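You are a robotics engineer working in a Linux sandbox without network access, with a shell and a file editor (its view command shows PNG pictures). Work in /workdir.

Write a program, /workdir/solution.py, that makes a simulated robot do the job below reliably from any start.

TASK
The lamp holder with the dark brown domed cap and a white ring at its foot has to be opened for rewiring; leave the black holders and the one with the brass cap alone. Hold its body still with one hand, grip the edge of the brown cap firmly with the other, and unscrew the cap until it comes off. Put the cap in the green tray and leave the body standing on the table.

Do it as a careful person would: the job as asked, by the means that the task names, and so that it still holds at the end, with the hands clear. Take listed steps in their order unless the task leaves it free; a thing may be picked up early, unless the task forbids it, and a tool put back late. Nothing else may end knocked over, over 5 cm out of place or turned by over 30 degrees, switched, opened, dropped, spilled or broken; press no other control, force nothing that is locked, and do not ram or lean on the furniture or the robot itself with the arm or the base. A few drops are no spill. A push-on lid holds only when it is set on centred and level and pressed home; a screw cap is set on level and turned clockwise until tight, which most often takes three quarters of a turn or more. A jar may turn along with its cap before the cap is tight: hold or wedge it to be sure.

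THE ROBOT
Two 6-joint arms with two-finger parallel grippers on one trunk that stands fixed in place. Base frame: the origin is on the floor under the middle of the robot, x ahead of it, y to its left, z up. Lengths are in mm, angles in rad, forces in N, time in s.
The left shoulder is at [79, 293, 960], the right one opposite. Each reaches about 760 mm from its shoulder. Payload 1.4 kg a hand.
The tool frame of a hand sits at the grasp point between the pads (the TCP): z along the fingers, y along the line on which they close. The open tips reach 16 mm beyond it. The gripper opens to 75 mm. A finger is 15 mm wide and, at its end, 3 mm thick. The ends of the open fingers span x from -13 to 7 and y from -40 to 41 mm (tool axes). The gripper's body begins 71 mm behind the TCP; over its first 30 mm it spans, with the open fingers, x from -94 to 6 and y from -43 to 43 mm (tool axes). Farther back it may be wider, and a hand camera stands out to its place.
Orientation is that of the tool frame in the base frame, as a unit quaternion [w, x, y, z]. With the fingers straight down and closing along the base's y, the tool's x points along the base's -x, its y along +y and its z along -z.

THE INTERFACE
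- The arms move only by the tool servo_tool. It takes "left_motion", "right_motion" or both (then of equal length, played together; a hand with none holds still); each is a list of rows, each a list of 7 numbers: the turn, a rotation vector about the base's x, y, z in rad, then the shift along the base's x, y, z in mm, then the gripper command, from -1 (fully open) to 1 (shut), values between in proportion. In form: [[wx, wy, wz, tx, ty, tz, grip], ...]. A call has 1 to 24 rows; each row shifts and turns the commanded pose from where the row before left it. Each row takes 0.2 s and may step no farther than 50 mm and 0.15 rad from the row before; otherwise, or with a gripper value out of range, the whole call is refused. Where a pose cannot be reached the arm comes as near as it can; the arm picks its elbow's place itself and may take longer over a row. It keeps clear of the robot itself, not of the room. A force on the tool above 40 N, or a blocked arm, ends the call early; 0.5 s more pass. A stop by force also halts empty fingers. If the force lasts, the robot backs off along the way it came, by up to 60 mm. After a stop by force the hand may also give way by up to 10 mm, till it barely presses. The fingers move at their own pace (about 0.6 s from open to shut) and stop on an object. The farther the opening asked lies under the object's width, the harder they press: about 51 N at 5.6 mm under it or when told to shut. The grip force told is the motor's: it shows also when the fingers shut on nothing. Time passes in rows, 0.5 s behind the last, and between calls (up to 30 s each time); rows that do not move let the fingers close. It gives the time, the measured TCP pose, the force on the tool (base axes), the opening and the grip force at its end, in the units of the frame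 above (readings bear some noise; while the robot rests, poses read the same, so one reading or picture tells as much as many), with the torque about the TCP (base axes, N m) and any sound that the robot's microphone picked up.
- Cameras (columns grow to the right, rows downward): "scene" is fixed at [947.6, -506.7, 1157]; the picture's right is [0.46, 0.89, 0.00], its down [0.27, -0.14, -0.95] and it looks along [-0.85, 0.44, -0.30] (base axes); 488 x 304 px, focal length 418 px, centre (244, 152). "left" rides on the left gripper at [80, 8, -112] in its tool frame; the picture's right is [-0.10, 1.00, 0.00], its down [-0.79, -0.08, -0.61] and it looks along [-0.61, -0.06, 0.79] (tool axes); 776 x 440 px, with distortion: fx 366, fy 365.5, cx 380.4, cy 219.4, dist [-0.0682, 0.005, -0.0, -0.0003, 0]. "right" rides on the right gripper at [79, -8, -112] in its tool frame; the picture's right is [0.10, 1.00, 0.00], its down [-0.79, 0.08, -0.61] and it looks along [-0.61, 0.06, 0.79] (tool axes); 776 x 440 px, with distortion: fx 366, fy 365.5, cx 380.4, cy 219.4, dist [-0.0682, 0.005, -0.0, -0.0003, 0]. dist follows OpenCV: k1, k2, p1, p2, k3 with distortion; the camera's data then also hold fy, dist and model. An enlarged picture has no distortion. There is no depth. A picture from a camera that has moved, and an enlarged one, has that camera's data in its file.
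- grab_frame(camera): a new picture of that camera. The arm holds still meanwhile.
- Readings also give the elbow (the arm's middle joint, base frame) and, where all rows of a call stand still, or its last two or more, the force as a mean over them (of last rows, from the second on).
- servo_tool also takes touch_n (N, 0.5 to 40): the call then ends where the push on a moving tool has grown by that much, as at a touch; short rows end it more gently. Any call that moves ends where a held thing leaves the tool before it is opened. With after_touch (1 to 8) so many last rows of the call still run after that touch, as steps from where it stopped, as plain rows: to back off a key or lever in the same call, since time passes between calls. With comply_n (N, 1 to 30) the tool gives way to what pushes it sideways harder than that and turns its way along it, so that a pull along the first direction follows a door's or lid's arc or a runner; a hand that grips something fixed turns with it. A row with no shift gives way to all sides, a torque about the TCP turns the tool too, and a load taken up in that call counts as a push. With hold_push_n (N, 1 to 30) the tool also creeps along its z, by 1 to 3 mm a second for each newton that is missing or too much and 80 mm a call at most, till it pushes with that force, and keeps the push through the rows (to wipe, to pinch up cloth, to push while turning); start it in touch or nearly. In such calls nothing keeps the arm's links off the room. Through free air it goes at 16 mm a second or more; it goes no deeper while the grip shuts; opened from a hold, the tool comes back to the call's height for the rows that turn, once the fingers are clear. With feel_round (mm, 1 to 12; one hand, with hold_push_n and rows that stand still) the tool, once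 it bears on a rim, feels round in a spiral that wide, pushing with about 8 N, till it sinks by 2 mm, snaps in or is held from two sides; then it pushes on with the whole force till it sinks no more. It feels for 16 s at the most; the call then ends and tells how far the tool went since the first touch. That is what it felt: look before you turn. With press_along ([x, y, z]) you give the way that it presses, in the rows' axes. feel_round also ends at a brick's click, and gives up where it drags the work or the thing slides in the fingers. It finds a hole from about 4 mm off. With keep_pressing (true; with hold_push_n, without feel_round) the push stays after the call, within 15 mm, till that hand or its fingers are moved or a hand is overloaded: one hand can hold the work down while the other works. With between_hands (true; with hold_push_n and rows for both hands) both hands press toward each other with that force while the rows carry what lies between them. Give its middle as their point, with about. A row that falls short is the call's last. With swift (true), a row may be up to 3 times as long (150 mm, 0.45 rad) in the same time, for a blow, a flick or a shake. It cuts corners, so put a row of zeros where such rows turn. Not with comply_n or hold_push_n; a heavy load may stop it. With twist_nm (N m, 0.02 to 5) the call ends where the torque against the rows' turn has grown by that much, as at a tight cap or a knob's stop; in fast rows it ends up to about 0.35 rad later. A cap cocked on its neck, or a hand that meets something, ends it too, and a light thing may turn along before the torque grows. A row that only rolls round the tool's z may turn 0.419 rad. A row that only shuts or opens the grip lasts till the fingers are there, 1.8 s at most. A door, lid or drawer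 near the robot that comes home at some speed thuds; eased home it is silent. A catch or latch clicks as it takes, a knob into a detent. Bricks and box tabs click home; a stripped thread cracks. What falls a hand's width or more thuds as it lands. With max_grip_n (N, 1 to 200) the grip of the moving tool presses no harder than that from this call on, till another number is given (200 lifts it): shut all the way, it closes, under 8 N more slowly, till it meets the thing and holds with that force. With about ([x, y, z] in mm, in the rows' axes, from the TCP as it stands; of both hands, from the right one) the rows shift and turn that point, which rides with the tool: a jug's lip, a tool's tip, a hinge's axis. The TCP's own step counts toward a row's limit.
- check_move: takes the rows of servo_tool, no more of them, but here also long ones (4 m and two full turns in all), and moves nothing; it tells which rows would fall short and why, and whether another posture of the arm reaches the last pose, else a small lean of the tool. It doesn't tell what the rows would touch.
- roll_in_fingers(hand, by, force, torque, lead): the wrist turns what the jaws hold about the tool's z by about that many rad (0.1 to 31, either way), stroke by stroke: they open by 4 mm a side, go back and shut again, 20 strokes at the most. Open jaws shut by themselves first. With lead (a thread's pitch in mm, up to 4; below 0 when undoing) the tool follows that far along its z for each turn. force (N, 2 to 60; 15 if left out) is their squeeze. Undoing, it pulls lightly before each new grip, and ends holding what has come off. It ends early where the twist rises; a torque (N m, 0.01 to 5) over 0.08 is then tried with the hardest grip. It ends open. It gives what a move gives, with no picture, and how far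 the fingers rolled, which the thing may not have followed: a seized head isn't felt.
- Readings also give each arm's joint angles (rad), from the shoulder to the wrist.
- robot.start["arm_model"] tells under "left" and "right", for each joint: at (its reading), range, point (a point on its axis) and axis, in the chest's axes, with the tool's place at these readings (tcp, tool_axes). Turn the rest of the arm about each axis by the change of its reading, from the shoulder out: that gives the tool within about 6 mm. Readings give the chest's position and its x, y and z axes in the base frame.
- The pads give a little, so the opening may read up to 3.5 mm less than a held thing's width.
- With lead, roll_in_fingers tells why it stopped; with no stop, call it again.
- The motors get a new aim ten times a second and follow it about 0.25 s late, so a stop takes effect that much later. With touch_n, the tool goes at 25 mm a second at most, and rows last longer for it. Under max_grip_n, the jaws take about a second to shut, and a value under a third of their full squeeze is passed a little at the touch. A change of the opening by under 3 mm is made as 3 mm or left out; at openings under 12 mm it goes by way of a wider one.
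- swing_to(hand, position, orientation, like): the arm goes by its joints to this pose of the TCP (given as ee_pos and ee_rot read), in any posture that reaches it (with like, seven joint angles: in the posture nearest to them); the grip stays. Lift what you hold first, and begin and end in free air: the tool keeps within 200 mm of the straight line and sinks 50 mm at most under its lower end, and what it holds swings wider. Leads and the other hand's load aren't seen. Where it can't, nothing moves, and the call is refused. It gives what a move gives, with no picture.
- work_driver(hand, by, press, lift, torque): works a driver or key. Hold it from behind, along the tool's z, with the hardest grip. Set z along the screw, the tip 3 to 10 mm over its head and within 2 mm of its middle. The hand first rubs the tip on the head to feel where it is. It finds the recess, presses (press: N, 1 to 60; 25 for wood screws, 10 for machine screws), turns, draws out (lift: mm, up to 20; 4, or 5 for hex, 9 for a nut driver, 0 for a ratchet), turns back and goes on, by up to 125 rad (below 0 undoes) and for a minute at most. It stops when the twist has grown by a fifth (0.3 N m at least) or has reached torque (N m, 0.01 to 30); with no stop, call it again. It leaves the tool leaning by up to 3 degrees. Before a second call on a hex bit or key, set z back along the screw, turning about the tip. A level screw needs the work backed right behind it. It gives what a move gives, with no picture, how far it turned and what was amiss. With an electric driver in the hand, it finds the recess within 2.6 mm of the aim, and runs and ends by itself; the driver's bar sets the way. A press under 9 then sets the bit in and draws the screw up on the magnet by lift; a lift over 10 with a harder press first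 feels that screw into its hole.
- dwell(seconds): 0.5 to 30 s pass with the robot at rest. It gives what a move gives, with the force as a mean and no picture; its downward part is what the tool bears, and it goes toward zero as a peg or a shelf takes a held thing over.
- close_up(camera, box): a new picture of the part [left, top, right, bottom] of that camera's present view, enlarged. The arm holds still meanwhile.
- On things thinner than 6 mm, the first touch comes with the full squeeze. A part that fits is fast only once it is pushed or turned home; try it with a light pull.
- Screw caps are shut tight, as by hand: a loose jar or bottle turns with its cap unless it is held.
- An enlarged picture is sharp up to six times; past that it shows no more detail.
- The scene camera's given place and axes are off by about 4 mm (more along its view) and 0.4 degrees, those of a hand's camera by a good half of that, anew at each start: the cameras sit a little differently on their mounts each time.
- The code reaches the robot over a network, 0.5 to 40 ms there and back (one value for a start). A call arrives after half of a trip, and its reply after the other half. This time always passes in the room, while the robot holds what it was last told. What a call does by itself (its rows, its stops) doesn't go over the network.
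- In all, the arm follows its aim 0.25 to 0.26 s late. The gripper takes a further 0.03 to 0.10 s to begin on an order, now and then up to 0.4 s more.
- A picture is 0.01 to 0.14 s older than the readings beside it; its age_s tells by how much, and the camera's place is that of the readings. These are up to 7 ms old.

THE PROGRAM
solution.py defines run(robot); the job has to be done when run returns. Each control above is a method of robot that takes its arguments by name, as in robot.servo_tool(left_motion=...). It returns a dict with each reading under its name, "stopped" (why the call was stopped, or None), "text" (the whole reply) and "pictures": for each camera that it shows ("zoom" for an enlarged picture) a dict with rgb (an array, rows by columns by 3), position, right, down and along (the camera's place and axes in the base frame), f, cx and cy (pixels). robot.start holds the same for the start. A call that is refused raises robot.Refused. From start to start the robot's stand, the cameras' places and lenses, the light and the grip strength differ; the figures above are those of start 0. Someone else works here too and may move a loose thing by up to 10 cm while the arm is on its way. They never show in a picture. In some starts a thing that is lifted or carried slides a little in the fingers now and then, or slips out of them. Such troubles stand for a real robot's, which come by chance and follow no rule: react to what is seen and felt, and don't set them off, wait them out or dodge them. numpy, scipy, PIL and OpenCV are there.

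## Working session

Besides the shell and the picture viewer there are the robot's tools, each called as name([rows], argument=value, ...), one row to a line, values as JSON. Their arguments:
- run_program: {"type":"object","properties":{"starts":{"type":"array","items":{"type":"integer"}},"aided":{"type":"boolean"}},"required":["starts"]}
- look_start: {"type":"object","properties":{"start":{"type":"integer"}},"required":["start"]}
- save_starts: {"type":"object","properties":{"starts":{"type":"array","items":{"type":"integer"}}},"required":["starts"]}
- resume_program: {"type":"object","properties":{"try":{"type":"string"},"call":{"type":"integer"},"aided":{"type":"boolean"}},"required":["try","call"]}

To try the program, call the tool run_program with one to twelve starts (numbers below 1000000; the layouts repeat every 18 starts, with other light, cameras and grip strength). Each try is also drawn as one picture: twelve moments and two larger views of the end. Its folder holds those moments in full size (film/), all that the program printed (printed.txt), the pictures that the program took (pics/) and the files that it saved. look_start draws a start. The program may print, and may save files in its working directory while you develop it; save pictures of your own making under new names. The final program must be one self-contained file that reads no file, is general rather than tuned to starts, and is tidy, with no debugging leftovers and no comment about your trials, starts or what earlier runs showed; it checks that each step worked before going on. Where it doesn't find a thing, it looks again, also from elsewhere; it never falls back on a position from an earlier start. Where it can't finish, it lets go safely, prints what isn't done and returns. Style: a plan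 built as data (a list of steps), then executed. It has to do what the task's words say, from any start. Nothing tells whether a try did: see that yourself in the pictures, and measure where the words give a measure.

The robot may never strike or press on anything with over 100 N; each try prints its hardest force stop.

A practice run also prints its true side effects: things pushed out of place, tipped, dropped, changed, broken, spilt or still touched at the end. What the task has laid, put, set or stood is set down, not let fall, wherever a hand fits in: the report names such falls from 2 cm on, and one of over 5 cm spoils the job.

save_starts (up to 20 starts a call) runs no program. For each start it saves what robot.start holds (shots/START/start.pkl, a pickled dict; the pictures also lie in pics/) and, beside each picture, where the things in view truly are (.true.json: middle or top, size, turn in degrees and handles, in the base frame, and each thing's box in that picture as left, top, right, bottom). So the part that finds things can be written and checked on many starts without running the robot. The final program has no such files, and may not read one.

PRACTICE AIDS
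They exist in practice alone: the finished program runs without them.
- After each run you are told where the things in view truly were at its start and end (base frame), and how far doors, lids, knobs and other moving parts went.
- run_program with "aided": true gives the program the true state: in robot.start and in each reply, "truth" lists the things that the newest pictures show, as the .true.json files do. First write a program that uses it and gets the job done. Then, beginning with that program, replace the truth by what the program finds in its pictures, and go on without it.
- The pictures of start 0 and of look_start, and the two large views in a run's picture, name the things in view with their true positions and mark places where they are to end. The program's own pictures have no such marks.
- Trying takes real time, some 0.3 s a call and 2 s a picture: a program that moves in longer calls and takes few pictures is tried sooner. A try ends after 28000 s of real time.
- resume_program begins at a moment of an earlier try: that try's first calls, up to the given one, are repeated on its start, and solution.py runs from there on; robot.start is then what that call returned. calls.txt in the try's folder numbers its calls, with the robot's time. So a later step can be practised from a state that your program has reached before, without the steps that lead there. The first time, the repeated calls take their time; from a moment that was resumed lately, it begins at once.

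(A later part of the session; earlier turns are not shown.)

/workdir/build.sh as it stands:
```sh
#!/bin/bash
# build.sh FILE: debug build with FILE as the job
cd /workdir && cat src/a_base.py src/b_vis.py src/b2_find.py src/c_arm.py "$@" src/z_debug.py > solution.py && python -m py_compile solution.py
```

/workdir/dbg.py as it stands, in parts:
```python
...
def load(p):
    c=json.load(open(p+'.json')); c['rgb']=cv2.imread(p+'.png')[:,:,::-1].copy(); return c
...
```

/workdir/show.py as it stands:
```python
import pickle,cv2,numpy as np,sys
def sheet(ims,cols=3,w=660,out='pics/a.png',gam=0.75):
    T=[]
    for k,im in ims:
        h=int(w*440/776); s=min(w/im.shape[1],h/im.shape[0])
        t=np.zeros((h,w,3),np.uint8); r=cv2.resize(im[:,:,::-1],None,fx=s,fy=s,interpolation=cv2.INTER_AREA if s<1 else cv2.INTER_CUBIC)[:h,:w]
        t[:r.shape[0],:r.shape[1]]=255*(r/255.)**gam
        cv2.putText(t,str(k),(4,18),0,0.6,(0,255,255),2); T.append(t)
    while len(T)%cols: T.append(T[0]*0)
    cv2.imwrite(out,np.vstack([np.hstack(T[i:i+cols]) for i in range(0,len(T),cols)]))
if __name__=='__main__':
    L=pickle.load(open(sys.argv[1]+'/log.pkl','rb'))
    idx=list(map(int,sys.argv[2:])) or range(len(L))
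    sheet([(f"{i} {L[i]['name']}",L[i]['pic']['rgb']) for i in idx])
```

```bash
cd /workdir && cut -c1-170 runs/016_start4/trace.txt | head -75; python show.py runs/016_start4 2 4 6 7 8 9 10 11 12 13 14 15
```

```text
[-1] ==== find the green tray
   #2 l t405 tip [228.7 172.2 978.5] err [-1.3  2.2  3.5] 0.7deg F [-0.4, 2.7, -2.4] M [-0.09, 0.0, -0.06] op 75.0
[0] tray [343.   70.6 750.7] yaw 178 share 1.00 n 135
   #4 l t408 tip [315.  103.9 858.7] err [-0.3  0.3  2.8] 0.3deg F [-0.8, 0.4, 2.7] M [0.08, 0.1, 0.03] op 75.0
[1] tray [339.   71.3 762.6] yaw 176 share 0.97 n 141
   #6 l t410 tip [258.1 261.3 976.4] err [-1.9  1.3  1.4] 0.5deg F [-3.8, -1.3, -3.2] M [0.0, -0.07, -0.01] op 75.0
[1] ==== pick up the loose cap
   #8 l t414 tip [288.8 114.8 885.5] err [ 4.  -0.9  1.7] 0.1deg F [0.6, 2.3, 3.1] M [0.06, 0.07, -0.02] op 75.0
[2] tray [341.3  65.8 758.5] yaw 177 share 0.95 n 126
[3] left sees cap [375.   -0.7 762.6] moved [-22.   2.   0.] share 0.23
[4] left sees cap [373.2  -0.5 762.6] moved [12.2  2.2  0. ] share 0.28
[5] left sees cap [298.7   6.9 762.6] moved [-2.3  9.6  0. ] share 0.40
   #13 l t424 tip [292.9 -15.8 885.9] err [ 0.3 -1.2  4.1] 0.2deg F [-2.6, 5.1, -1.8] M [-0.04, -0.02, 0.0] op 75.0
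[7] left sees cap [ 330.9 -175.9  760.5] moved [2.8 1.  0. ] share 0.58
[8] left sees cap [396.4  21.7 760.5] moved [-7.8 22.6  0. ] share 0.45
   #17 l t432 tip [ 293.3 -145.1  887.5] err [-1.1  0.6  3.7] 0.2deg F [-4.0, 9.5, -1.4] M [-0.06, -0.02, 0.01] op 75.0
[10] left sees cap [ 335.  -230.6  762.6] moved [-2.   7.1  0. ] share 0.46
[11] left sees cap [ 327.9 -167.1  762.6] moved [-17.1  22.6   0. ] share 0.48
[12] left sees cap [ 445.1 -250.3  762.6] moved [-11.9  23.4   0. ] share 0.26
   #22 l t442 tip [322.  -57.  885.4] err [-0.2 -0.7  2.7] 0.6deg F [4.0, -5.1, 0.4] M [0.0, -0.02, 0.13] op 75.0
[14] left sees cap [ 325.8 -167.   761.4] moved [-7.5 32.7  0. ] share 0.68
[14] fetch azimuth -90 room 15
   #26 l t447 tip [ 325.4 -113.1  850.2] err [-0.7  1.8  1.3] 0.5deg F [-4.7, 5.2, -0.7] M [-0.01, -0.06, 0.04] op 58.0
[15] left sees cap [ 321.3 -165.   761.4] moved [-4.5  1.9  0. ] share 0.81
   #28 l t451 tip [ 321.6 -136.   806.8] err [0.1 2.1 1.2] 0.4deg F [-3.1, 5.3, 0.0] M [0.02, 0.03, -0.06] op 58.0
[16] left sees cap [ 318.3 -165.7  761.4] moved [-3.  -0.7  0. ] share 0.83
   #30 l t456 tip [ 320.1 -153.8  777. ] err [1.7 1.9 0.8] 0.1deg F [0.1, 0.8, 1.0] M [0.04, 0.08, -0.02] op 58.0
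   #31 l t456 tip [ 319.9 -153.9  776.9] err [1.5 1.8 0.7] 0.1deg F [-3.0, 4.8, 1.1] M [0.0, 0.02, -0.05] op 58.0
   #32 l t457 tip [ 320.  -153.9  776.9] err [1.6 1.8 0.7] 0.1deg F [-2.0, 4.4, 0.3] M [0.02, 0.04, -0.04] op 58.0
   #33 l t458 tip [ 320.  -152.1  772. ] err [ 0.   1.8 -1.9] 0.3deg F [0.6, -1.7, 1.4] M [0.08, 0.01, 0.01] op 58.0
   #34 l t459 tip [ 319.3 -150.9  770.1] err [-0.7  3.  -0.8] 0.4deg F [-2.9, 5.8, 2.5] M [-0.05, -0.01, 0.03] op 58.0
   #35 l t460 tip [ 322.1 -155.7  771.5] err [ 2.2 -1.8  3.5] 0.9deg F [-1.1, 2.4, 1.7] M [0.05, -0.02, 0.02] op 58.0
[17] left sees cap [ 319.1 -148.4  771.2] moved [ 0.7 17.3  0. ] share 0.88
   #38 l t464 tip [ 317.5 -140.3  774. ] err [-1.6  6.1 -1.2] 0.6deg F [-0.2, -0.1, -1.7] M [-0.03, -0.03, 0.04] op 58.0
   #39 l t465 tip [ 317.3 -139.3  770. ] err [-0.2  1.  -1. ] 0.2deg F [0.3, -1.1, 1.3] M [0.08, 0.01, 0.03] op 58.0
   #40 l t466 tip [ 317.1 -139.4  769.9] err [-0.4  0.9  1.9] 0.1deg F [-3.1, 2.6, 1.0] M [-0.02, -0.09, -0.02] op 58.0
   #41 l t467 tip [ 319.1 -141.8  770.1] err [ 1.6 -1.5  5.1] 0.6deg F [0.4, 0.6, 3.3] M [0.01, -0.11, 0.04] op 58.0
   #46 l t472 tip [ 317.5 -137.6  817.1] err [-1.1  3.1  0.8] 0.2deg F [-1.5, 2.4, -2.4] M [-0.06, -0.05, -0.04] op 33.1
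[17] ==== lay the cap in the green tray
   #47 l t476 tip [343.1  69.1 811. ] err [1.8 3.3 2.5] 0.7deg F [1.5, -2.8, -1.0] M [0.02, 0.04, -0.02] op 32.9
[18] tray [332.7  75.1 763.4] yaw 174 share 0.89 n 99
   #49 l t477 tip [331.4  79.4 780.7] err [-1.3  4.3 -1.7] 0.1deg F [-1.7, -0.9, 3.4] M [0.07, 0.08, 0.08] op 32.9
   #50 l t478 tip [329.3  82.7 775.2] err [-2.1  3.3 -2.5] 0.4deg F [-0.1, -0.8, 2.4] M [0.08, 0.08, 0.01] op 32.9
   #51 l t479 tip [331.9  81.3 774.3] err [ 0.5  1.9 -0.4] 0.6deg F [-1.8, 2.1, 2.0] M [0.03, 0.07, -0.02] op 32.9
   #52 l t480 tip [334.9  79.1 774.1] err [ 3.5 -0.3  2.4] 0.8deg F [-4.9, 2.1, 3.3] M [0.06, 0.0, 0.1] op 33.1
   #53 l t481 tip [334.5  77.6 773.4] err [ 3.1 -1.8  4.7] 1.4deg F [-0.3, 1.5, 7.3] M [0.09, 0.05, 0.0] op 33.1
[18] cap down, tip in tray [ 3.4  4.  11.2]
   #56 l t485 tip [303.3 121.7 839.2] err [-0.2  1.9  1.8] 0.4deg F [1.3, -2.5, 0.4] M [0.0, -0.03, 0.04] op 52.2
[18] ==== let go of the body
[18] ==== see the cap lie in the tray
   #58 l t487 tip [280.7 122.8 887.7] err [2.  3.2 3.1] 0.6deg F [-0.9, 2.1, -3.5] M [-0.03, -0.05, -0.09] op 75.0
[19] tray [349.5  66.4 759.6] yaw 177 share 0.95 n 117
[20] left sees cap [354.8  66.6 763.4] moved [-11.9   9.6   0. ] share 0.43
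[21] left sees cap [381.7  -0.2 763.4] moved [-25.    6.8   0. ] share 0.25
[22] left sees cap [379.9   1.4 763.4] moved [13.1  4.3  0. ] share 0.28
   #63 l t498 tip [297.2 -13.9 880.8] err [ 1.   0.8 -1.9] 0.1deg F [-2.2, 2.9, -0.6] M [-0.06, -0.08, 0.02] op 75.0
[24] left sees cap [400.2  25.7 761.5] moved [-8.  22.3  0. ] share 0.37
[25] left sees cap [461.9 -11.  761.5] moved [-6.3  1.7  0. ] share 0.24
   #67 l t505 tip [ 293.9 -144.6  879.8] err [-0.5  1.2 -4.8] 0.2deg F [-3.8, 7.5, -1.5] M [-0.06, 0.0, -0.01] op 75.0
[27] left sees cap [ 327.5 -214.3  763.4] moved [-9.5 23.4  0. ] share 0.47
[28] left sees cap [ 456.6 -287.7  763.4] moved [ 3.6 -2.   0. ] share 0.26
[29] left sees cap [ 439.3 -361.3  763.4] moved [ -5.7 -23.6   0. ] share 0.44
   #72 l t516 tip [325.9 -52.5 880.1] err [ 1.6  3.6 -3.4] 0.8deg F [3.9, -4.9, -0.7] M [0.01, -0.06, 0.12] op 75.0
[31] left sees cap [ 330.2 -222.9  762.3] moved [ 2.5 -3.4  0. ] share 0.50
   #75 l t521 tip [274.4 -86.7 883.7] err [-0.1  1.5  0.2] 0.4deg F [-2.2, 4.6, -1.5] M [-0.04, -0.01, -0.07] op 75.0
[33] left sees cap [ 340.3 -233.6  762.3] moved [-3.5  5.9  0. ] share 0.46
[34] left sees cap [463.5 -12.  762.3] moved [-0.3 -0.5  0. ] share 0.27
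   #79 l t529 tip [323.2  77.2 881.8] err [ 1.8 -0.3  0.3] 0.3deg F [-0.6, -1.3, -0.2] M [-0.03, -0.12, 0.12] op 75.0
[36] left sees cap [394.3  21.2 760.3] moved [ 7.3 27.7  0. ] share 0.40
[37] left sees cap [300.2   9.9 760.3] moved [ 5.2 20.3  0. ] share 0.29
[38] left sees cap [360.   57.5 760.3] moved [-7.  27.9  0. ] share 0.71
[38] ==== stand the body back in its place
   #84 l t540 tip [263.  260.9 979. ] err [3.  0.9 4. ] 0.5deg F [-1.4, 0.3, -3.4] M [-0.06, -0.06, -0.03] op 75.0
   #86 r t543 tip [ 230.8 -171.   970.5] err [ 0.8 -1.  -4.5] 0.6deg F [-1.1, -2.3, -1.3] M [-0.01, 0.08, 0.04] op 75.0
[39] candidate [ 391.7 -268.3  792.8] share 0.24 dark 0.26
```

View /workdir/pics/a.png

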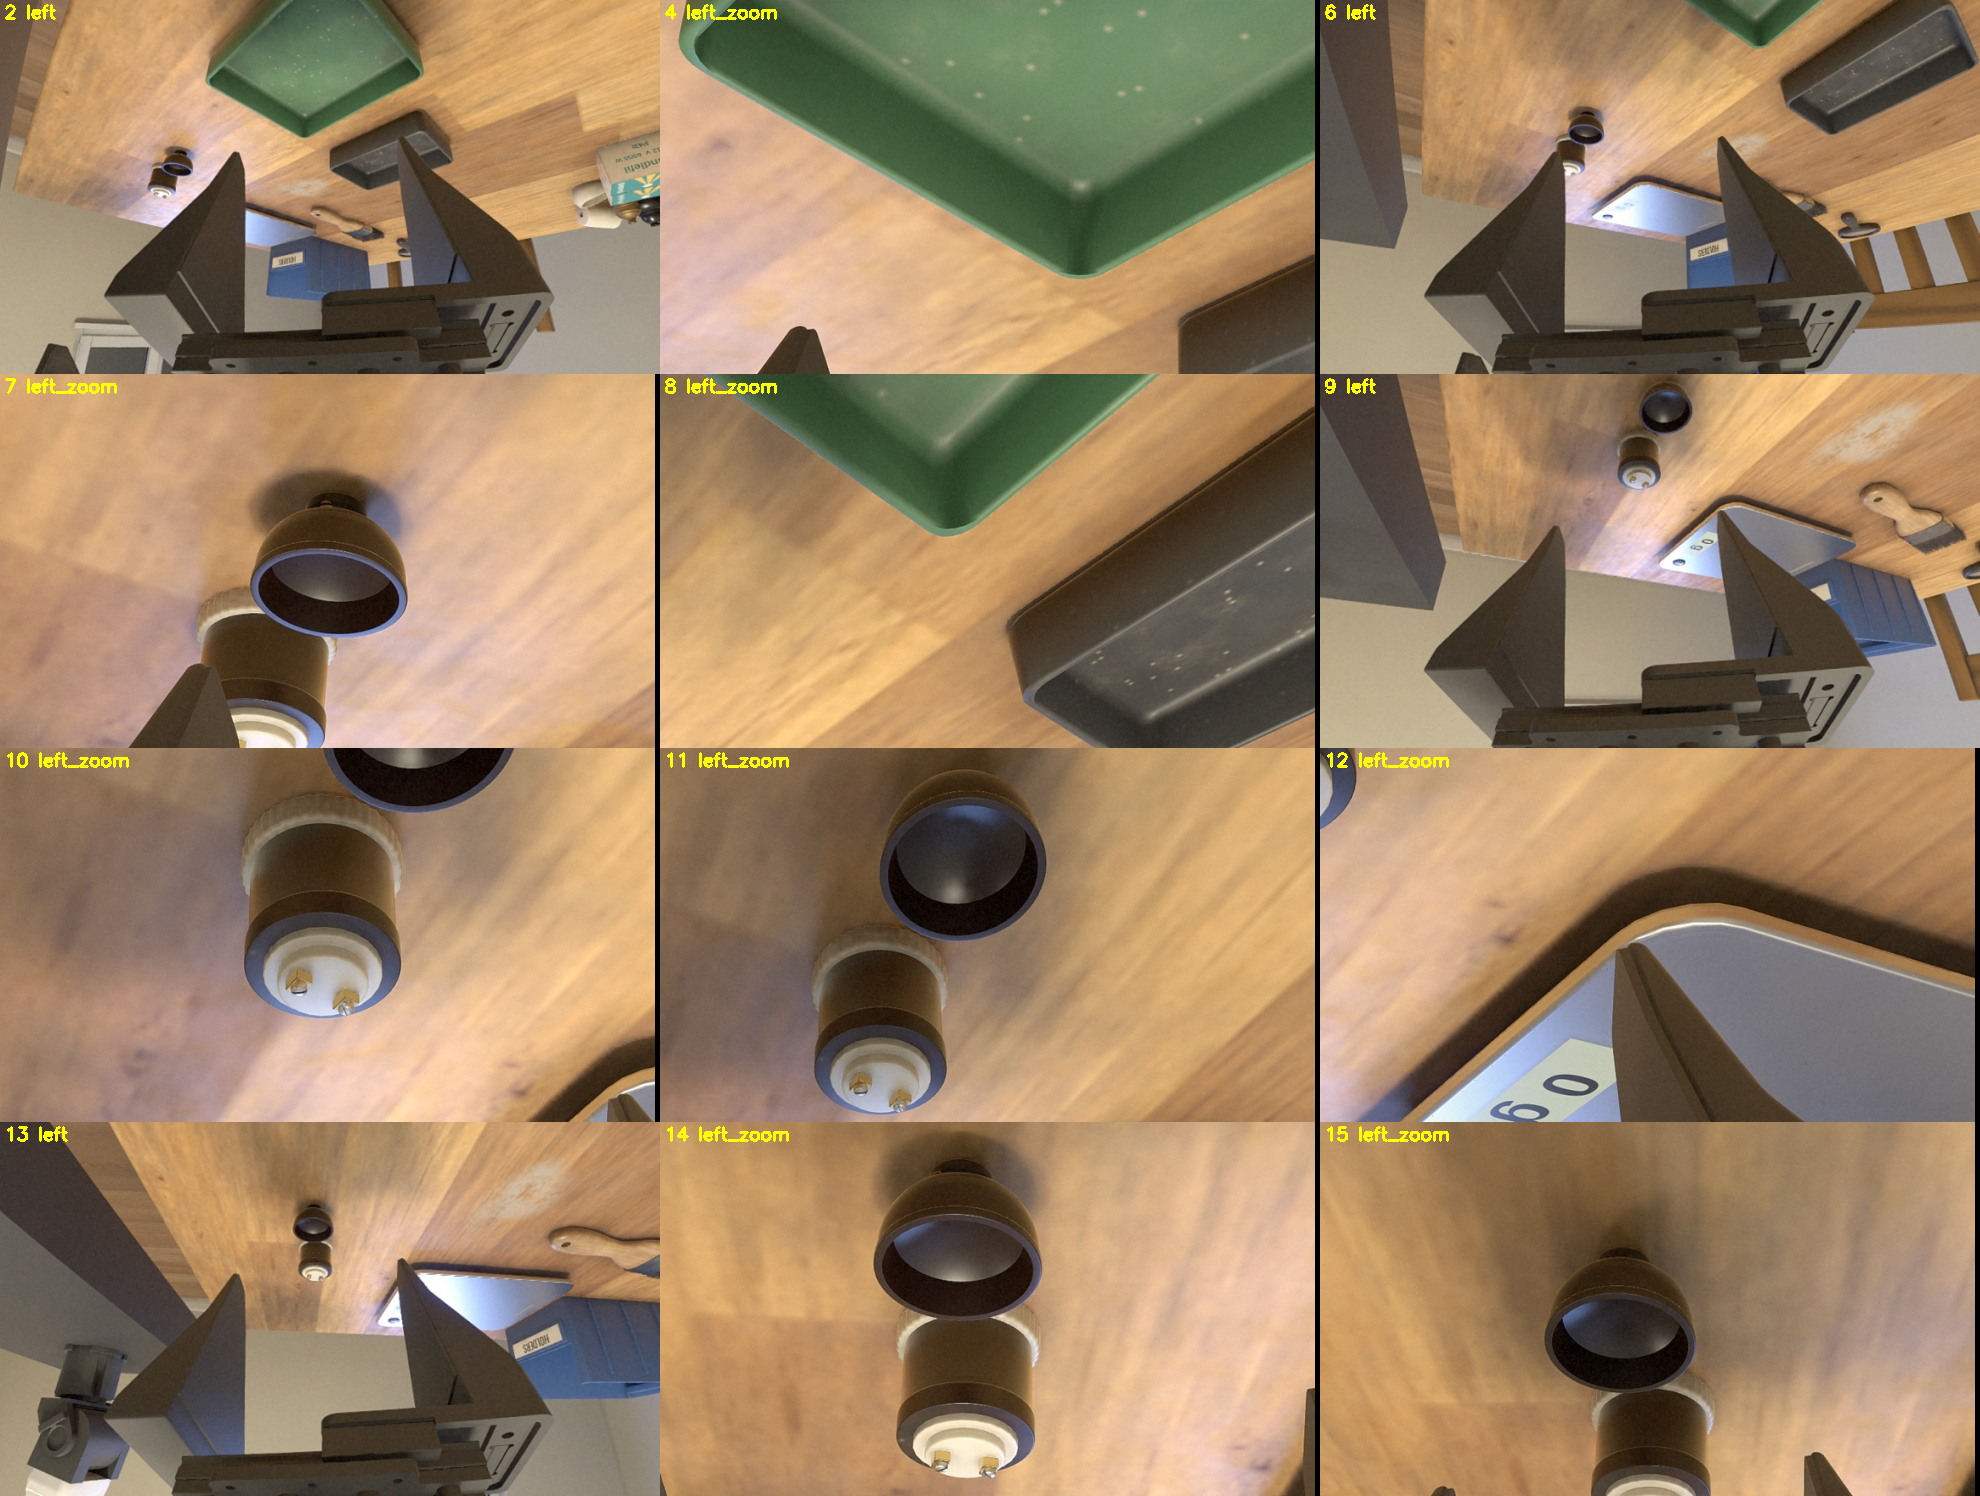

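```bash
cd /workdir && ./build.sh src/d_job.py
```

```text
(no output)
```

run_program(starts=[0,4,5,7,8,10,11,12,13,14,16,17])

```text
start 0: the program ran to its end; ended at 282 s after 286 calls; force stops 0; side effects: none; picture: runs/017_start0/film.png
truly, at the start (base frame, mm): brown lamp holder middle [470.0, -40.0, 780.0], turned 180.0 degrees; sorting tray middle [370.0, 140.0, 774.0], turned 180.0 degrees; sorting tray middle [528.0, 110.0, 774.0], turned 179.0 degrees; brown lamp holder cap middle [470.0, -40.0, 805.0], turned 180.0 degrees; kitchen scale tare button middle [502.0, -295.0, 779.0], slid to -0.0 (shut 0.0, open 2.0); screwdriver middle [495.0, 449.0, 768.0], turned 0.0 degrees; lot two bulb carton flap middle [735.0, 304.0, 783.0], turned to 0.0 degrees (shut 0.0, open 170.0); kitchen scale middle [588.0, -240.0, 769.0], turned -90.0 degrees
truly, at the end (base frame, mm): brown lamp holder middle [468.0, -40.0, 780.0], turned -180.0 degrees; brown lamp holder cap middle [386.0, 135.0, 776.0], turned 24.0 degrees; sorting tray middle [378.0, 136.0, 774.0], turned 180.0 degrees; kitchen scale tare button middle [502.0, -295.0, 779.0], slid to -0.0 (shut 0.0, open 2.0); sorting tray middle [528.0, 110.0, 774.0], turned 179.0 degrees; screwdriver middle [495.0, 449.0, 768.0], turned 0.0 degrees; kitchen scale middle [588.0, -240.0, 769.0], turned -90.0 degrees
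truly, parts that move: kitchen scale tare button slides from 0 (shut) to 2 (open) mm: -0 at the start, -0 to -0 on the way, -0 at the end; lot two bulb carton flap turns from 0 (shut) to 170 (open) degrees: 0 at the start, 0 to 0 on the way, 0 at the end; lot one bulb carton flap turns from 0 (shut) to 170 (open) degrees: 0 at the start, 0 to 0 on the way, 0 at the end
The cap lies in the green tray and the body stands on the table.

start 4: the program ran to its end; ended at 286 s after 292 calls; force stops 0; side effects: none; picture: runs/017_start4/film.png
truly, at the start (base frame, mm): brown lamp holder middle [420.0, -90.0, 780.0], turned 180.0 degrees; sorting tray middle [320.0, 90.0, 774.0], turned 180.0 degrees; sorting tray middle [478.0, 60.0, 774.0], turned 179.0 degrees; kitchen scale tare button middle [452.0, -345.0, 779.0], slid to -0.0 (shut 0.0, open 2.0); brown lamp holder cap middle [420.0, -90.0, 805.0], turned 180.0 degrees; screwdriver middle [445.0, 399.0, 768.0], turned 0.0 degrees; lot two bulb carton flap middle [685.0, 254.0, 783.0], turned to 0.0 degrees (shut 0.0, open 170.0); bulb carton middle [686.0, 295.0, 785.0], turned 178.0 degrees; kitchen scale middle [538.0, -290.0, 769.0], turned -90.0 degrees; lot one bulb carton flap middle [735.0, 255.0, 783.0], turned to 0.0 degrees (shut 0.0, open 170.0); sooty fuse middle [479.0, 555.0, 767.0], turned 180.0 degrees; bulb carton middle [736.0, 296.0, 785.0], turned 179.0 degrees
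truly, at the end (base frame, mm): brown lamp holder middle [424.0, -91.0, 780.0], turned -179.0 degrees; brown lamp holder cap middle [334.0, 84.0, 776.0], turned 22.0 degrees; sorting tray middle [325.0, 86.0, 774.0], turned 180.0 degrees; kitchen scale tare button middle [452.0, -345.0, 779.0], slid to -0.0 (shut 0.0, open 2.0); kitchen scale middle [538.0, -290.0, 769.0], turned -90.0 degrees; sorting tray middle [478.0, 60.0, 774.0], turned 179.0 degrees
truly, parts that move: kitchen scale tare button slides from 0 (shut) to 2 (open) mm: -0 at the start, -0 to -0 on the way, -0 at the end; lot two bulb carton flap turns from 0 (shut) to 170 (open) degrees: 0 at the start, 0 to 0 on the way, 0 at the end; lot one bulb carton flap turns from 0 (shut) to 170 (open) degrees: 0 at the start, 0 to 0 on the way, 0 at the end
The cap lies in the green tray and the body stands on the table.

start 5: the program ran to its end; ended at 287 s after 291 calls; force stops 0; side effects: none; picture: runs/017_start5/film.png
truly, at the start (base frame, mm): brown lamp holder middle [520.0, -90.0, 780.0], turned 180.0 degrees; sorting tray middle [420.0, 90.0, 774.0], turned 180.0 degrees; sorting tray middle [578.0, 60.0, 774.0], turned 179.0 degrees; brown lamp holder cap middle [520.0, -90.0, 805.0], turned 180.0 degrees; kitchen scale tare button middle [552.0, -345.0, 779.0], slid to -0.0 (shut 0.0, open 2.0); screwdriver middle [545.0, 399.0, 768.0], turned 0.0 degrees; kitchen scale middle [638.0, -290.0, 769.0], turned -90.0 degrees
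truly, at the end (base frame, mm): brown lamp holder middle [522.0, -90.0, 780.0], turned 180.0 degrees; sorting tray middle [424.0, 88.0, 774.0], turned -180.0 degrees; brown lamp holder cap middle [431.0, 80.0, 776.0], turned 17.0 degrees; kitchen scale tare button middle [552.0, -345.0, 779.0], slid to -0.0 (shut 0.0, open 2.0); screwdriver middle [545.0, 399.0, 768.0], turned 0.0 degrees; sorting tray middle [578.0, 60.0, 774.0], turned 179.0 degrees; kitchen scale middle [638.0, -290.0, 769.0], turned -90.0 degrees
truly, parts that move: kitchen scale tare button slides from 0 (shut) to 2 (open) mm: -0 at the start, -0 to -0 on the way, -0 at the end; lot two bulb carton flap turns from 0 (shut) to 170 (open) degrees: 0 at the start, 0 to 0 on the way, 0 at the end; lot one bulb carton flap turns from 0 (shut) to 170 (open) degrees: 0 at the start, 0 to 0 on the way, 0 at the end
The cap lies in the green tray and the body stands on the table.

start 7: the program ran to its end; ended at 282 s after 278 calls; force stops 0; side effects: none; picture: runs/017_start7/film.png
truly, at the start (base frame, mm): brown lamp holder middle [420.0, -90.0, 780.0], turned 180.0 degrees; sorting tray middle [320.0, 90.0, 774.0], turned 180.0 degrees; brown lamp holder cap middle [420.0, -90.0, 805.0], turned 180.0 degrees; kitchen scale tare button middle [452.0, -345.0, 779.0], slid to -0.0 (shut 0.0, open 2.0); sorting tray middle [478.0, 60.0, 774.0], turned 179.0 degrees; kitchen scale middle [538.0, -290.0, 769.0], turned -90.0 degrees
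truly, at the end (base frame, mm): brown lamp holder middle [421.0, -86.0, 780.0], turned -175.0 degrees; sorting tray middle [324.0, 87.0, 774.0], turned -180.0 degrees; brown lamp holder cap middle [327.0, 75.0, 776.0], turned 19.0 degrees; kitchen scale tare button middle [452.0, -345.0, 779.0], slid to -0.0 (shut 0.0, open 2.0); screwdriver middle [445.0, 399.0, 768.0], turned 0.0 degrees; kitchen scale middle [538.0, -290.0, 769.0], turned -90.0 degrees; sorting tray middle [478.0, 60.0, 774.0], turned 179.0 degrees
truly, parts that move: kitchen scale tare button slides from 0 (shut) to 2 (open) mm: -0 at the start, -0 to -0 on the way, -0 at the end; lot two bulb carton flap turns from 0 (shut) to 170 (open) degrees: 0 at the start, 0 to 0 on the way, 0 at the end; lot one bulb carton flap turns from 0 (shut) to 170 (open) degrees: 0 at the start, 0 to 0 on the way, 0 at the end
The cap lies in the green tray and the body stands on the table.

start 8: the program ran to its end; ended at 279 s after 278 calls; force stops 0; side effects: none; picture: runs/017_start8/film.png
truly, at the start (base frame, mm): brown lamp holder middle [520.0, -90.0, 780.0], turned 180.0 degrees; sorting tray middle [420.0, 90.0, 774.0], turned -180.0 degrees; brown lamp holder cap middle [520.0, -90.0, 805.0], turned 180.0 degrees; sorting tray middle [578.0, 60.0, 774.0], turned 179.0 degrees; kitchen scale tare button middle [552.0, -345.0, 779.0], slid to -0.0 (shut 0.0, open 2.0); kitchen scale middle [638.0, -290.0, 769.0], turned -90.0 degrees; screwdriver middle [545.0, 399.0, 768.0], turned 0.0 degrees
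truly, at the end (base frame, mm): brown lamp holder middle [520.0, -90.0, 780.0], turned -176.0 degrees; sorting tray middle [423.0, 88.0, 774.0], turned -180.0 degrees; brown lamp holder cap middle [434.0, 73.0, 776.0], turned 25.0 degrees; kitchen scale tare button middle [552.0, -345.0, 779.0], slid to -0.0 (shut 0.0, open 2.0); screwdriver middle [545.0, 399.0, 768.0], turned 0.0 degrees; sorting tray middle [578.0, 60.0, 774.0], turned 179.0 degrees; kitchen scale middle [638.0, -290.0, 769.0], turned -90.0 degrees
truly, parts that move: kitchen scale tare button slides from 0 (shut) to 2 (open) mm: -0 at the start, -0 to -0 on the way, -0 at the end; lot two bulb carton flap turns from 0 (shut) to 170 (open) degrees: 0 at the start, 0 to 0 on the way, 0 at the end
The cap lies in the green tray and the body stands on the table.

start 10: the program ran to its end; ended at 283 s after 287 calls; force stops 0; side effects: none; picture: runs/017_start10/film.png
truly, at the start (base frame, mm): brown lamp holder middle [420.0, -90.0, 780.0], turned 180.0 degrees; brown lamp holder cap middle [420.0, -90.0, 805.0], turned 180.0 degrees; sorting tray middle [320.0, 90.0, 774.0], turned 180.0 degrees; kitchen scale tare button middle [452.0, -345.0, 779.0], slid to -0.0 (shut 0.0, open 2.0); kitchen scale middle [538.0, -290.0, 769.0], turned -90.0 degrees; sorting tray middle [478.0, 60.0, 774.0], turned 179.0 degrees; dusting brush middle [670.0, -150.0, 768.0], turned -6.0 degrees
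truly, at the end (base frame, mm): brown lamp holder middle [424.0, -90.0, 780.0], turned -179.0 degrees; brown lamp holder cap middle [330.0, 83.0, 776.0], turned 45.0 degrees; sorting tray middle [326.0, 84.0, 774.0], turned -180.0 degrees; kitchen scale middle [538.0, -290.0, 769.0], turned -90.0 degrees; sorting tray middle [478.0, 60.0, 774.0], turned 179.0 degrees
truly, parts that move: kitchen scale tare button slides from 0 (shut) to 2 (open) mm: -0 at the start, -0 to -0 on the way, -0 at the end; lot two bulb carton flap turns from 0 (shut) to 170 (open) degrees: 0 at the start, 0 to 0 on the way, 0 at the end; lot one bulb carton flap turns from 0 (shut) to 170 (open) degrees: 0 at the start, 0 to 0 on the way, 0 at the end
The cap lies in the green tray and the body stands on the table.

start 11: the program ran to its end; ended at 278 s after 279 calls; force stops 0; side effects: none; picture: runs/017_start11/film.png
truly, at the start (base frame, mm): brown lamp holder middle [520.0, -90.0, 780.0], turned 180.0 degrees; brown lamp holder cap middle [520.0, -90.0, 805.0], turned 180.0 degrees; sorting tray middle [420.0, 90.0, 774.0], turned 180.0 degrees; kitchen scale tare button middle [552.0, -345.0, 779.0], slid to -0.0 (shut 0.0, open 2.0); sorting tray middle [578.0, 60.0, 774.0], turned 179.0 degrees; kitchen scale middle [638.0, -290.0, 769.0], turned -90.0 degrees; screwdriver middle [545.0, 399.0, 768.0], turned 0.0 degrees
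truly, at the end (base frame, mm): brown lamp holder middle [523.0, -90.0, 780.0], turned -178.0 degrees; sorting tray middle [422.0, 88.0, 774.0], turned -180.0 degrees; brown lamp holder cap middle [424.0, 80.0, 776.0], turned 37.0 degrees; kitchen scale tare button middle [552.0, -345.0, 779.0], slid to -0.0 (shut 0.0, open 2.0); screwdriver middle [545.0, 399.0, 768.0], turned 0.0 degrees; sorting tray middle [578.0, 60.0, 774.0], turned 179.0 degrees; kitchen scale middle [638.0, -290.0, 769.0], turned -90.0 degrees
truly, parts that move: kitchen scale tare button slides from 0 (shut) to 2 (open) mm: -0 at the start, -0 to -0 on the way, -0 at the end; lot two bulb carton flap turns from 0 (shut) to 170 (open) degrees: 0 at the start, 0 to 0 on the way, 0 at the end
The cap lies in the green tray and the body stands on the table.

start 12: the program ran to its end; ended at 284 s after 285 calls; force stops 0; side effects: none; picture: runs/017_start12/film.png
truly, at the start (base frame, mm): brown lamp holder middle [420.0, -90.0, 780.0], turned 180.0 degrees; sorting tray middle [320.0, 90.0, 774.0], turned 180.0 degrees; brown lamp holder cap middle [420.0, -90.0, 805.0], turned 180.0 degrees; sorting tray middle [478.0, 60.0, 774.0], turned 179.0 degrees; kitchen scale tare button middle [452.0, -345.0, 779.0], slid to -0.0 (shut 0.0, open 2.0); kitchen scale middle [538.0, -290.0, 769.0], turned -90.0 degrees; screwdriver middle [445.0, 399.0, 768.0], turned 0.0 degrees; dusting brush middle [670.0, -150.0, 768.0], turned -6.0 degrees; lot two bulb carton flap middle [685.0, 254.0, 783.0], turned to 0.0 degrees (shut 0.0, open 170.0)
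truly, at the end (base frame, mm): brown lamp holder middle [423.0, -91.0, 780.0], turned -179.0 degrees; brown lamp holder cap middle [331.0, 82.0, 776.0], turned 14.0 degrees; sorting tray middle [323.0, 88.0, 774.0], turned 180.0 degrees; kitchen scale tare button middle [452.0, -345.0, 779.0], slid to -0.0 (shut 0.0, open 2.0); kitchen scale middle [538.0, -290.0, 769.0], turned -90.0 degrees; sorting tray middle [478.0, 60.0, 774.0], turned 179.0 degrees
truly, parts that move: kitchen scale tare button slides from 0 (shut) to 2 (open) mm: -0 at the start, -0 to -0 on the way, -0 at the end; lot two bulb carton flap turns from 0 (shut) to 170 (open) degrees: 0 at the start, 0 to 0 on the way, 0 at the end; lot one bulb carton flap turns from 0 (shut) to 170 (open) degrees: 0 at the start, 0 to 0 on the way, 0 at the end
The cap lies in the green tray and the body stands on the table.

start 13: the program ran to its end; ended at 289 s after 287 calls; force stops 0; side effects: none; picture: runs/017_start13/film.png
truly, at the start (base frame, mm): brown lamp holder middle [520.0, -90.0, 780.0], turned 180.0 degrees; sorting tray middle [420.0, 90.0, 774.0], turned 180.0 degrees; brown lamp holder cap middle [520.0, -90.0, 805.0], turned 180.0 degrees; sorting tray middle [578.0, 60.0, 774.0], turned 179.0 degrees; kitchen scale tare button middle [552.0, -345.0, 779.0], slid to -0.0 (shut 0.0, open 2.0); kitchen scale middle [638.0, -290.0, 769.0], turned -90.0 degrees; screwdriver middle [545.0, 399.0, 768.0], turned 0.0 degrees
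truly, at the end (base frame, mm): brown lamp holder middle [522.0, -90.0, 780.0], turned 179.0 degrees; sorting tray middle [421.0, 89.0, 774.0], turned 180.0 degrees; brown lamp holder cap middle [430.0, 86.0, 776.0], turned 22.0 degrees; kitchen scale tare button middle [552.0, -345.0, 779.0], slid to -0.0 (shut 0.0, open 2.0); screwdriver middle [545.0, 399.0, 768.0], turned 0.0 degrees; kitchen scale middle [638.0, -290.0, 769.0], turned -90.0 degrees; sorting tray middle [578.0, 60.0, 774.0], turned 179.0 degrees
truly, parts that move: kitchen scale tare button slides from 0 (shut) to 2 (open) mm: -0 at the start, -0 to -0 on the way, -0 at the end; lot two bulb carton flap turns from 0 (shut) to 170 (open) degrees: 0 at the start, 0 to 0 on the way, 0 at the end
The cap lies in the green tray and the body stands on the table.

start 14: the program ran to its end; ended at 172 s after 192 calls; force stops 0; side effects: none; picture: runs/017_start14/film.png
truly, at the start (base frame, mm): brown lamp holder middle [420.0, -90.0, 780.0], turned 180.0 degrees; sorting tray middle [320.0, 90.0, 774.0], turned 180.0 degrees; brown lamp holder cap middle [420.0, -90.0, 805.0], turned 180.0 degrees; sorting tray middle [478.0, 60.0, 774.0], turned 179.0 degrees; kitchen scale tare button middle [452.0, -345.0, 779.0], slid to -0.0 (shut 0.0, open 2.0); kitchen scale middle [538.0, -290.0, 769.0], turned -90.0 degrees; screwdriver middle [445.0, 399.0, 768.0], turned 0.0 degrees; dusting brush middle [670.0, -150.0, 768.0], turned -6.0 degrees; lot two bulb carton flap middle [685.0, 254.0, 783.0], turned to 0.0 degrees (shut 0.0, open 170.0); bulb carton middle [686.0, 295.0, 785.0], turned 178.0 degrees
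truly, at the end (base frame, mm): brown lamp holder middle [420.0, -90.0, 780.0], turned 180.0 degrees; sorting tray middle [320.0, 90.0, 774.0], turned 180.0 degrees; kitchen scale tare button middle [452.0, -345.0, 779.0], slid to -0.0 (shut 0.0, open 2.0); brown lamp holder cap middle [420.0, -90.0, 805.0], turned 180.0 degrees; screwdriver middle [445.0, 399.0, 768.0], turned 0.0 degrees; kitchen scale middle [538.0, -290.0, 769.0], turned -90.0 degrees; sorting tray middle [478.0, 60.0, 774.0], turned 179.0 degrees
truly, parts that move: kitchen scale tare button slides from 0 (shut) to 2 (open) mm: -0 at the start, -0 to -0 on the way, -0 at the end; lot two bulb carton flap turns from 0 (shut) to 170 (open) degrees: 0 at the start, 0 to 0 on the way, 0 at the end
Could not stand the holder where both hands fit: there is no free place for both hands
Could not stand the holder where both hands fit: there is no free place for both hands
Could not stand the holder where both hands fit: there is no free place for both hands
Could not stand the holder where both hands fit: there is no free place for both hands
Could not stand the holder where both hands fit: there is no free place for both hands
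Could not stand the holder where both hands fit: there is no free place for both hands
Could not stand the holder where both hands fit: there is no free place for both hands
Could not stand the holder where both hands fit: there is no free place for both hands
Not done: stand the holder where both hands fit; hold the body; unscrew the cap; pick up the loose cap; lay the cap in the green tray; let go of the body; see the cap lie in the tray; stand the body back in its place; take the hands away

start 16: the program ran to its end; ended at 284 s after 287 calls; force stops 0; side effects: none; picture: runs/017_start16/film.png
truly, at the start (base frame, mm): brown lamp holder middle [420.0, -90.0, 780.0], turned 180.0 degrees; brown lamp holder cap middle [420.0, -90.0, 805.0], turned 180.0 degrees; sorting tray middle [320.0, 90.0, 774.0], turned 180.0 degrees; sorting tray middle [478.0, 60.0, 774.0], turned 179.0 degrees; kitchen scale tare button middle [452.0, -345.0, 779.0], slid to -0.0 (shut 0.0, open 2.0); kitchen scale middle [538.0, -290.0, 769.0], turned -90.0 degrees; screwdriver middle [445.0, 399.0, 768.0], turned 0.0 degrees; dusting brush middle [670.0, -150.0, 768.0], turned -6.0 degrees; lot two bulb carton flap middle [685.0, 254.0, 783.0], turned to 0.0 degrees (shut 0.0, open 170.0)
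truly, at the end (base frame, mm): brown lamp holder middle [418.0, -88.0, 780.0], turned -179.0 degrees; brown lamp holder cap middle [328.0, 80.0, 776.0], turned 36.0 degrees; sorting tray middle [325.0, 86.0, 774.0], turned -180.0 degrees; kitchen scale tare button middle [452.0, -345.0, 779.0], slid to -0.0 (shut 0.0, open 2.0); screwdriver middle [445.0, 399.0, 768.0], turned 0.0 degrees; kitchen scale middle [538.0, -290.0, 769.0], turned -90.0 degrees; sorting tray middle [478.0, 60.0, 774.0], turned 179.0 degrees
truly, parts that move: kitchen scale tare button slides from 0 (shut) to 2 (open) mm: -0 at the start, -0 to -0 on the way, -0 at the end; lot two bulb carton flap turns from 0 (shut) to 170 (open) degrees: 0 at the start, 0 to 0 on the way, 0 at the end; lot one bulb carton flap turns from 0 (shut) to 170 (open) degrees: 0 at the start, 0 to 0 on the way, 0 at the end
The cap lies in the green tray and the body stands on the table.

start 17: the program ran to its end; ended at 536 s after 550 calls; force stops 0; side effects: none; picture: runs/017_start17/film.png
truly, at the start (base frame, mm): brown lamp holder middle [520.0, -90.0, 780.0], turned 180.0 degrees; sorting tray middle [420.0, 90.0, 774.0], turned 180.0 degrees; sorting tray middle [578.0, 60.0, 774.0], turned 179.0 degrees; brown lamp holder cap middle [520.0, -90.0, 805.0], turned 180.0 degrees; kitchen scale tare button middle [552.0, -345.0, 779.0], slid to -0.0 (shut 0.0, open 2.0); screwdriver middle [545.0, 399.0, 768.0], turned 0.0 degrees
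truly, at the end (base frame, mm): brown lamp holder middle [518.0, -92.0, 780.0], turned -177.0 degrees; brown lamp holder cap middle [430.0, 89.0, 776.0], turned 33.0 degrees; sorting tray middle [422.0, 88.0, 774.0], turned 180.0 degrees; kitchen scale tare button middle [552.0, -345.0, 779.0], slid to -0.0 (shut 0.0, open 2.0); screwdriver middle [545.0, 399.0, 768.0], turned 0.0 degrees; sorting tray middle [578.0, 60.0, 774.0], turned 179.0 degrees; kitchen scale middle [638.0, -290.0, 769.0], turned -90.0 degrees
truly, parts that move: kitchen scale tare button slides from 0 (shut) to 2 (open) mm: -0 at the start, -0 to -0 on the way, -0 at the end; lot two bulb carton flap turns from 0 (shut) to 170 (open) degrees: 0 at the start, 0 to 0 on the way, 0 at the end
Could not unscrew the cap: the left hand does not hold the cap
Could not unscrew the cap: the left hand was stopped: stopped in row 6 (left hand): the held thing left the tool; the commanded pose is now the measured one
The cap lies in the green tray and the body stands on the table.
```

```bash
cd /workdir; grep -h "bench" runs/017_start*/trace.txt | cut -c1-110 | uniq | head -24; python - <<'E'
import pickle,numpy as np,cv2
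from show import sheet
L=pickle.load(open('runs/017_start14/log.pkl','rb'))
ims=[(i,e['pic']['rgb']) for i,e in enumerate(L[:9]) if e['name']=='right']
for i,e in enumerate(L[:9]):
    for d in e.get('data',[]):
        if len(d)==1: ims.append((f'map{i}',np.repeat(np.uint8(np.clip(d[0]*4+60*(d[0]>0),0,255))[::-1,::-1,None],3,2)))
sheet(ims)
E
grep -n -B22 "TROUBLE" runs/017_start17/trace.txt | cut -c1-160
```

```text
[6] bench (380, -130, -85) merit (np.float64(30.755301466753103), np.float32(36.0))
[6] bench (350, -170, -85) merit (np.float64(30.982653111963923), np.float32(36.0))
[6] bench (400, -190, -85) merit (np.float64(29.614671691376383), np.float32(40.0))
[6] bench (340, -190, -85) merit (np.float64(30.500752998604703), np.float32(36.0))
[6] bench (400, -170, -85) merit (np.float64(29.493689011639326), np.float32(36.0))
[6] bench (400, -130, -85) merit (np.float64(-2.060150661382491), np.float32(0.0))
[13] bench (400, -130, -85) merit (np.float64(-2.047233284796394), np.float32(0.0))
[20] bench (400, -130, -85) merit (np.float64(-2.052757024044492), np.float32(0.0))
[27] bench (400, -130, -85) merit (np.float64(-2.059502880631502), np.float32(0.0))
[34] bench (400, -130, -85) merit (np.float64(-2.054812367665986), np.float32(0.0))
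[41] bench (400, -130, -85) merit (np.float64(-2.060431366008918), np.float32(0.0))
[48] bench (400, -130, -85) merit (np.float64(-2.0496840089332538), np.float32(0.0))
[55] bench (400, -130, -85) merit (np.float64(-2.0495051808332), np.float32(0.0))
[6] bench (340, -210, -85) merit (np.float64(21.715682993527327), np.float32(28.0))
[6] bench (400, -190, -85) merit (np.float64(29.423171726031367), np.float32(36.0))
[33] bench (400, -190, -85) merit (np.float64(35.58666488646446), np.float32(40.0))
[97] bench (400, -190, -85) merit (np.float64(35.41619115046461), np.float32(40.0))
[6] bench (340, -220, -85) merit (np.float64(19.453008952010077), np.float32(25.5752))
[6] bench (400, -200, -85) merit (np.float64(29.600243830265697), np.float32(37.5752))
[6] bench (340, -200, -85) merit (np.float64(17.39745290594383), np.float32(23.1752))
[6] bench (400, -190, -85) merit (np.float64(29.357606344713997), np.float32(36.787598))
60-   #68 r t68 tip [ 396.8 -190.9  769.4] err [-0.3 -0.4 -1.7] 0.0deg F [-1.8, 1.0, 1.9] M [0.03, 0.0, 0.0] op 55.0
61-   #69 r t69 tip [ 398.4 -190.8  767.9] err [ 1.4 -0.3 -0.2] 0.3deg F [-5.3, 0.5, 4.4] M [-0.13, -0.06, 0.14] op 55.0
62-   #70 r t70 tip [ 399.  -190.9  767.5] err [ 2.  -0.4  2.4] 0.3deg F [-0.3, -0.6, 4.2] M [-0.08, 0.09, 0.08] op 55.0
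63-   #71 r t71 tip [ 399.  -190.9  767.2] err [ 2.  -0.4  5.1] 0.4deg F [-2.1, -1.3, 5.2] M [-0.11, 0.09, 0.1] op 55.0
64-[20] right sees foot [ 398.7 -195.   759.7] moved [ 0.2 -0.2  0.5] axis [-0.8  0.1] lift 0.0 share 0.89
65-[20] tip in holder [0.3 4.1 8.3]
66-[21] right sees foot [ 399.1 -195.1  759.8] moved [ 0.4 -0.1  0.1] axis [-1.2 -0. ] lift 0.0 share 0.88
67-[21] ==== unscrew the cap
68-   #78 l t76 tip [ 401.2 -180.6  821.4] err [ 0.1  1.  -0. ] 0.3deg F [-2.8, 3.1, 0.7] M [0.04, 0.06, -0.05] op 55.0
69-[22] left sees foot [ 404.7 -206.5  771.9] moved [ 0.2 -0.1 -0. ] axis [-4.7  1.5] lift 0.0 share 0.69
70-   #80 l t77 tip [ 399.4 -194.7  812.9] err [ 0.5  1.8 -0.7] 0.4deg F [-0.7, 1.1, 2.1] M [0.0, 0.02, -0.07] op 55.0
71-[23] left sees foot [ 404.  -204.7  772.4] moved [-0.7  1.7  0.5] axis [-4.   1.1] lift 0.0 share 0.75
72-   #82 l t78 tip [ 401.1 -204.6  809.5] err [-0.1 -1.2  0.1] 0.3deg F [-2.5, 3.7, 1.6] M [-0.05, -0.07, 0.0] op 55.0
73-[24] left sees foot [ 404.  -203.9  772.8] moved [0.  0.8 0.3] axis [-4.2  0.6] lift 0.0 share 0.80
74-   #85 l t80 tip [ 400.7 -208.   813. ] err [-0.8 -1.5  1.2] 0.3deg F [-3.5, 3.7, -0.4] M [-0.11, -0.02, 0.03] op 48.0
75-[25] left sees foot [ 406.3 -206.2  771.2] moved [ 1.6  0.3 -0.7] axis [-4.7  2.9] lift 0.0 share 0.64
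76-   #87 l t81 tip [ 404.4 -207.   808.6] err [ 1.3 -1.7  1.5] 0.1deg F [1.1, -1.8, 1.2] M [0.1, -0.01, 0.04] op 48.0
77-[26] left sees foot [ 406.3 -205.4  771.2] moved [ 0.1  0.8 -0. ] axis [-4.4  3.1] lift 0.0 share 0.77
78-   #89 l t82 tip [ 404.7 -205.9  808.4] err [ 1.4 -1.5  1.3] 0.3deg F [2.5, -2.9, 0.4] M [0.04, 0.03, 0.02] op 48.0
79-   #90 l t83 tip [ 399.8 -201.8  802.5] err [-3.6  2.6 -4.5] 1.0deg F [-4.1, 3.4, 0.4] M [-0.04, -0.07, 0.05] op 48.0
80-   #91 l t84 tip [ 407.  -208.   811.7] err [ 3.6 -3.6  4.7] 1.0deg F [-5.0, 3.4, -0.2] M [-0.02, -0.07, -0.01] op 48.0
81-[26] stroke 0 tip in holder [ 3.7 -4.8 40.2]
82:[26] TROUBLE the left hand does not hold the cap
--
289-   #336 l t316 tip [ 404.8 -205.   815.1] err [ -1.1   0.6 -10.3] 0.8deg F [1.0, -1.4, -4.4] M [-0.18, -0.03, -0.1] op 31.4
290-[86] pull 12: left 1.7 gain 0.7 openings 31.4 34.4
291-   #337 l t317 tip [ 405.5 -205.2  813.1] err [-0.4  0.4 -0.3] 0.3deg F [2.2, -2.7, 1.8] M [0.14, 0.21, -0.18] op 31.4
292-[87] left sees foot [ 407.7 -196.4  773.4] moved [-1.6  1.5  0.1] axis [-3.9 -1. ] lift 2.95 share 0.77
293-   #340 l t320 tip [ 409.2 -200.3  811. ] err [ 1.4 -0.1  1. ] 0.4deg F [-8.3, 5.6, 1.8] M [0.01, -0.09, 0.12] op 48.3
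294-[88] left sees foot [ 408.9 -199.1  770.9] moved [-1.8  1.3 -0.3] axis [-4.6  1.2] lift 3.25 share 0.75
295-   #342 l t321 tip [ 406.8 -199.   805.1] err [ 1.3  0.2 -4.8] 0.2deg F [9.2, -6.1, -3.6] M [0.02, 0.11, -0.05] op 48.3
296-   #343 l t321 tip [ 404.7 -197.4  804.4] err [-0.8  1.8 -5.6] 0.6deg F [6.2, -4.0, -2.6] M [0.0, 0.01, -0.03] op 48.3
297-   #344 l t322 tip [ 406.3 -200.1  808.2] err [ 0.8 -0.9 -1.8] 0.2deg F [0.4, 0.3, -2.7] M [-0.03, -0.02, -0.04] op 48.3
298-[88] stroke 20 tip in holder [ 0.4 -1.8 37.4]
299-   #347 l t326 tip [ 403.3 -202.7  812.8] err [-2.  -4.7  0.2] 1.8deg F [4.9, -4.8, -3.8] M [-0.05, 0.04, -0.42] op 32.1
300-   #348 l t328 tip [ 402.6 -202.   814.8] err [ -0.7   0.7 -10. ] 0.8deg F [1.2, -1.7, -4.3] M [-0.14, -0.04, -0.17] op 32.1
301-[88] pull 12: left 2.0 gain 0.3 openings 32.1 34.4
302-   #349 l t328 tip [ 404.6 -201.8  811.7] err [ 1.2  1.  -1.1] 0.4deg F [0.6, -0.8, 2.7] M [0.11, 0.17, -0.21] op 32.1
303-[89] left sees foot [ 408.6 -196.5  773.4] moved [ 1.  -0.1 -0.1] axis [-3.8 -0.6] lift 2.77 share 0.69
304-   #352 l t331 tip [ 407.5 -200.9  810.2] err [ 1.9 -1.7  0.7] 0.5deg F [-7.0, 4.6, 1.0] M [-0.02, -0.08, 0.08] op 48.2
305-[90] left sees foot [ 408.9 -198.9  771.5] moved [0.  0.2 0.6] axis [-4.1  0.6] lift 2.93 share 0.79
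306-   #354 l t332 tip [ 407.1 -201.7  813.3] err [ 1.2 -2.2  2.9] 0.4deg F [-4.5, 3.9, 0.4] M [-0.06, -0.02, -0.03] op 48.2
307-   #355 l t332 tip [ 408.4 -200.5  812.8] err [ 2.5 -1.   2.4] 0.2deg F [0.6, -0.2, 0.3] M [0.06, 0.04, 0.02] op 48.2
308-   #356 l t333 tip [ 406.9 -202.7  814. ] err [ 1.  -3.2  3.7] 0.7deg F [6.7, -6.0, -1.6] M [0.0, 0.04, -0.08] op 48.2
309-[90] stroke 21 tip in holder [ 1.  -4.3 42.5]
310-   #359 !! ['stopped in row 6 (left hand): the held thing left the tool; the commanded pose is now the measured one']
311:[90] TROUBLE the left hand was stopped: stopped in row 6 (left hand): the held thing left the tool; the commanded pose is now the measured one
```

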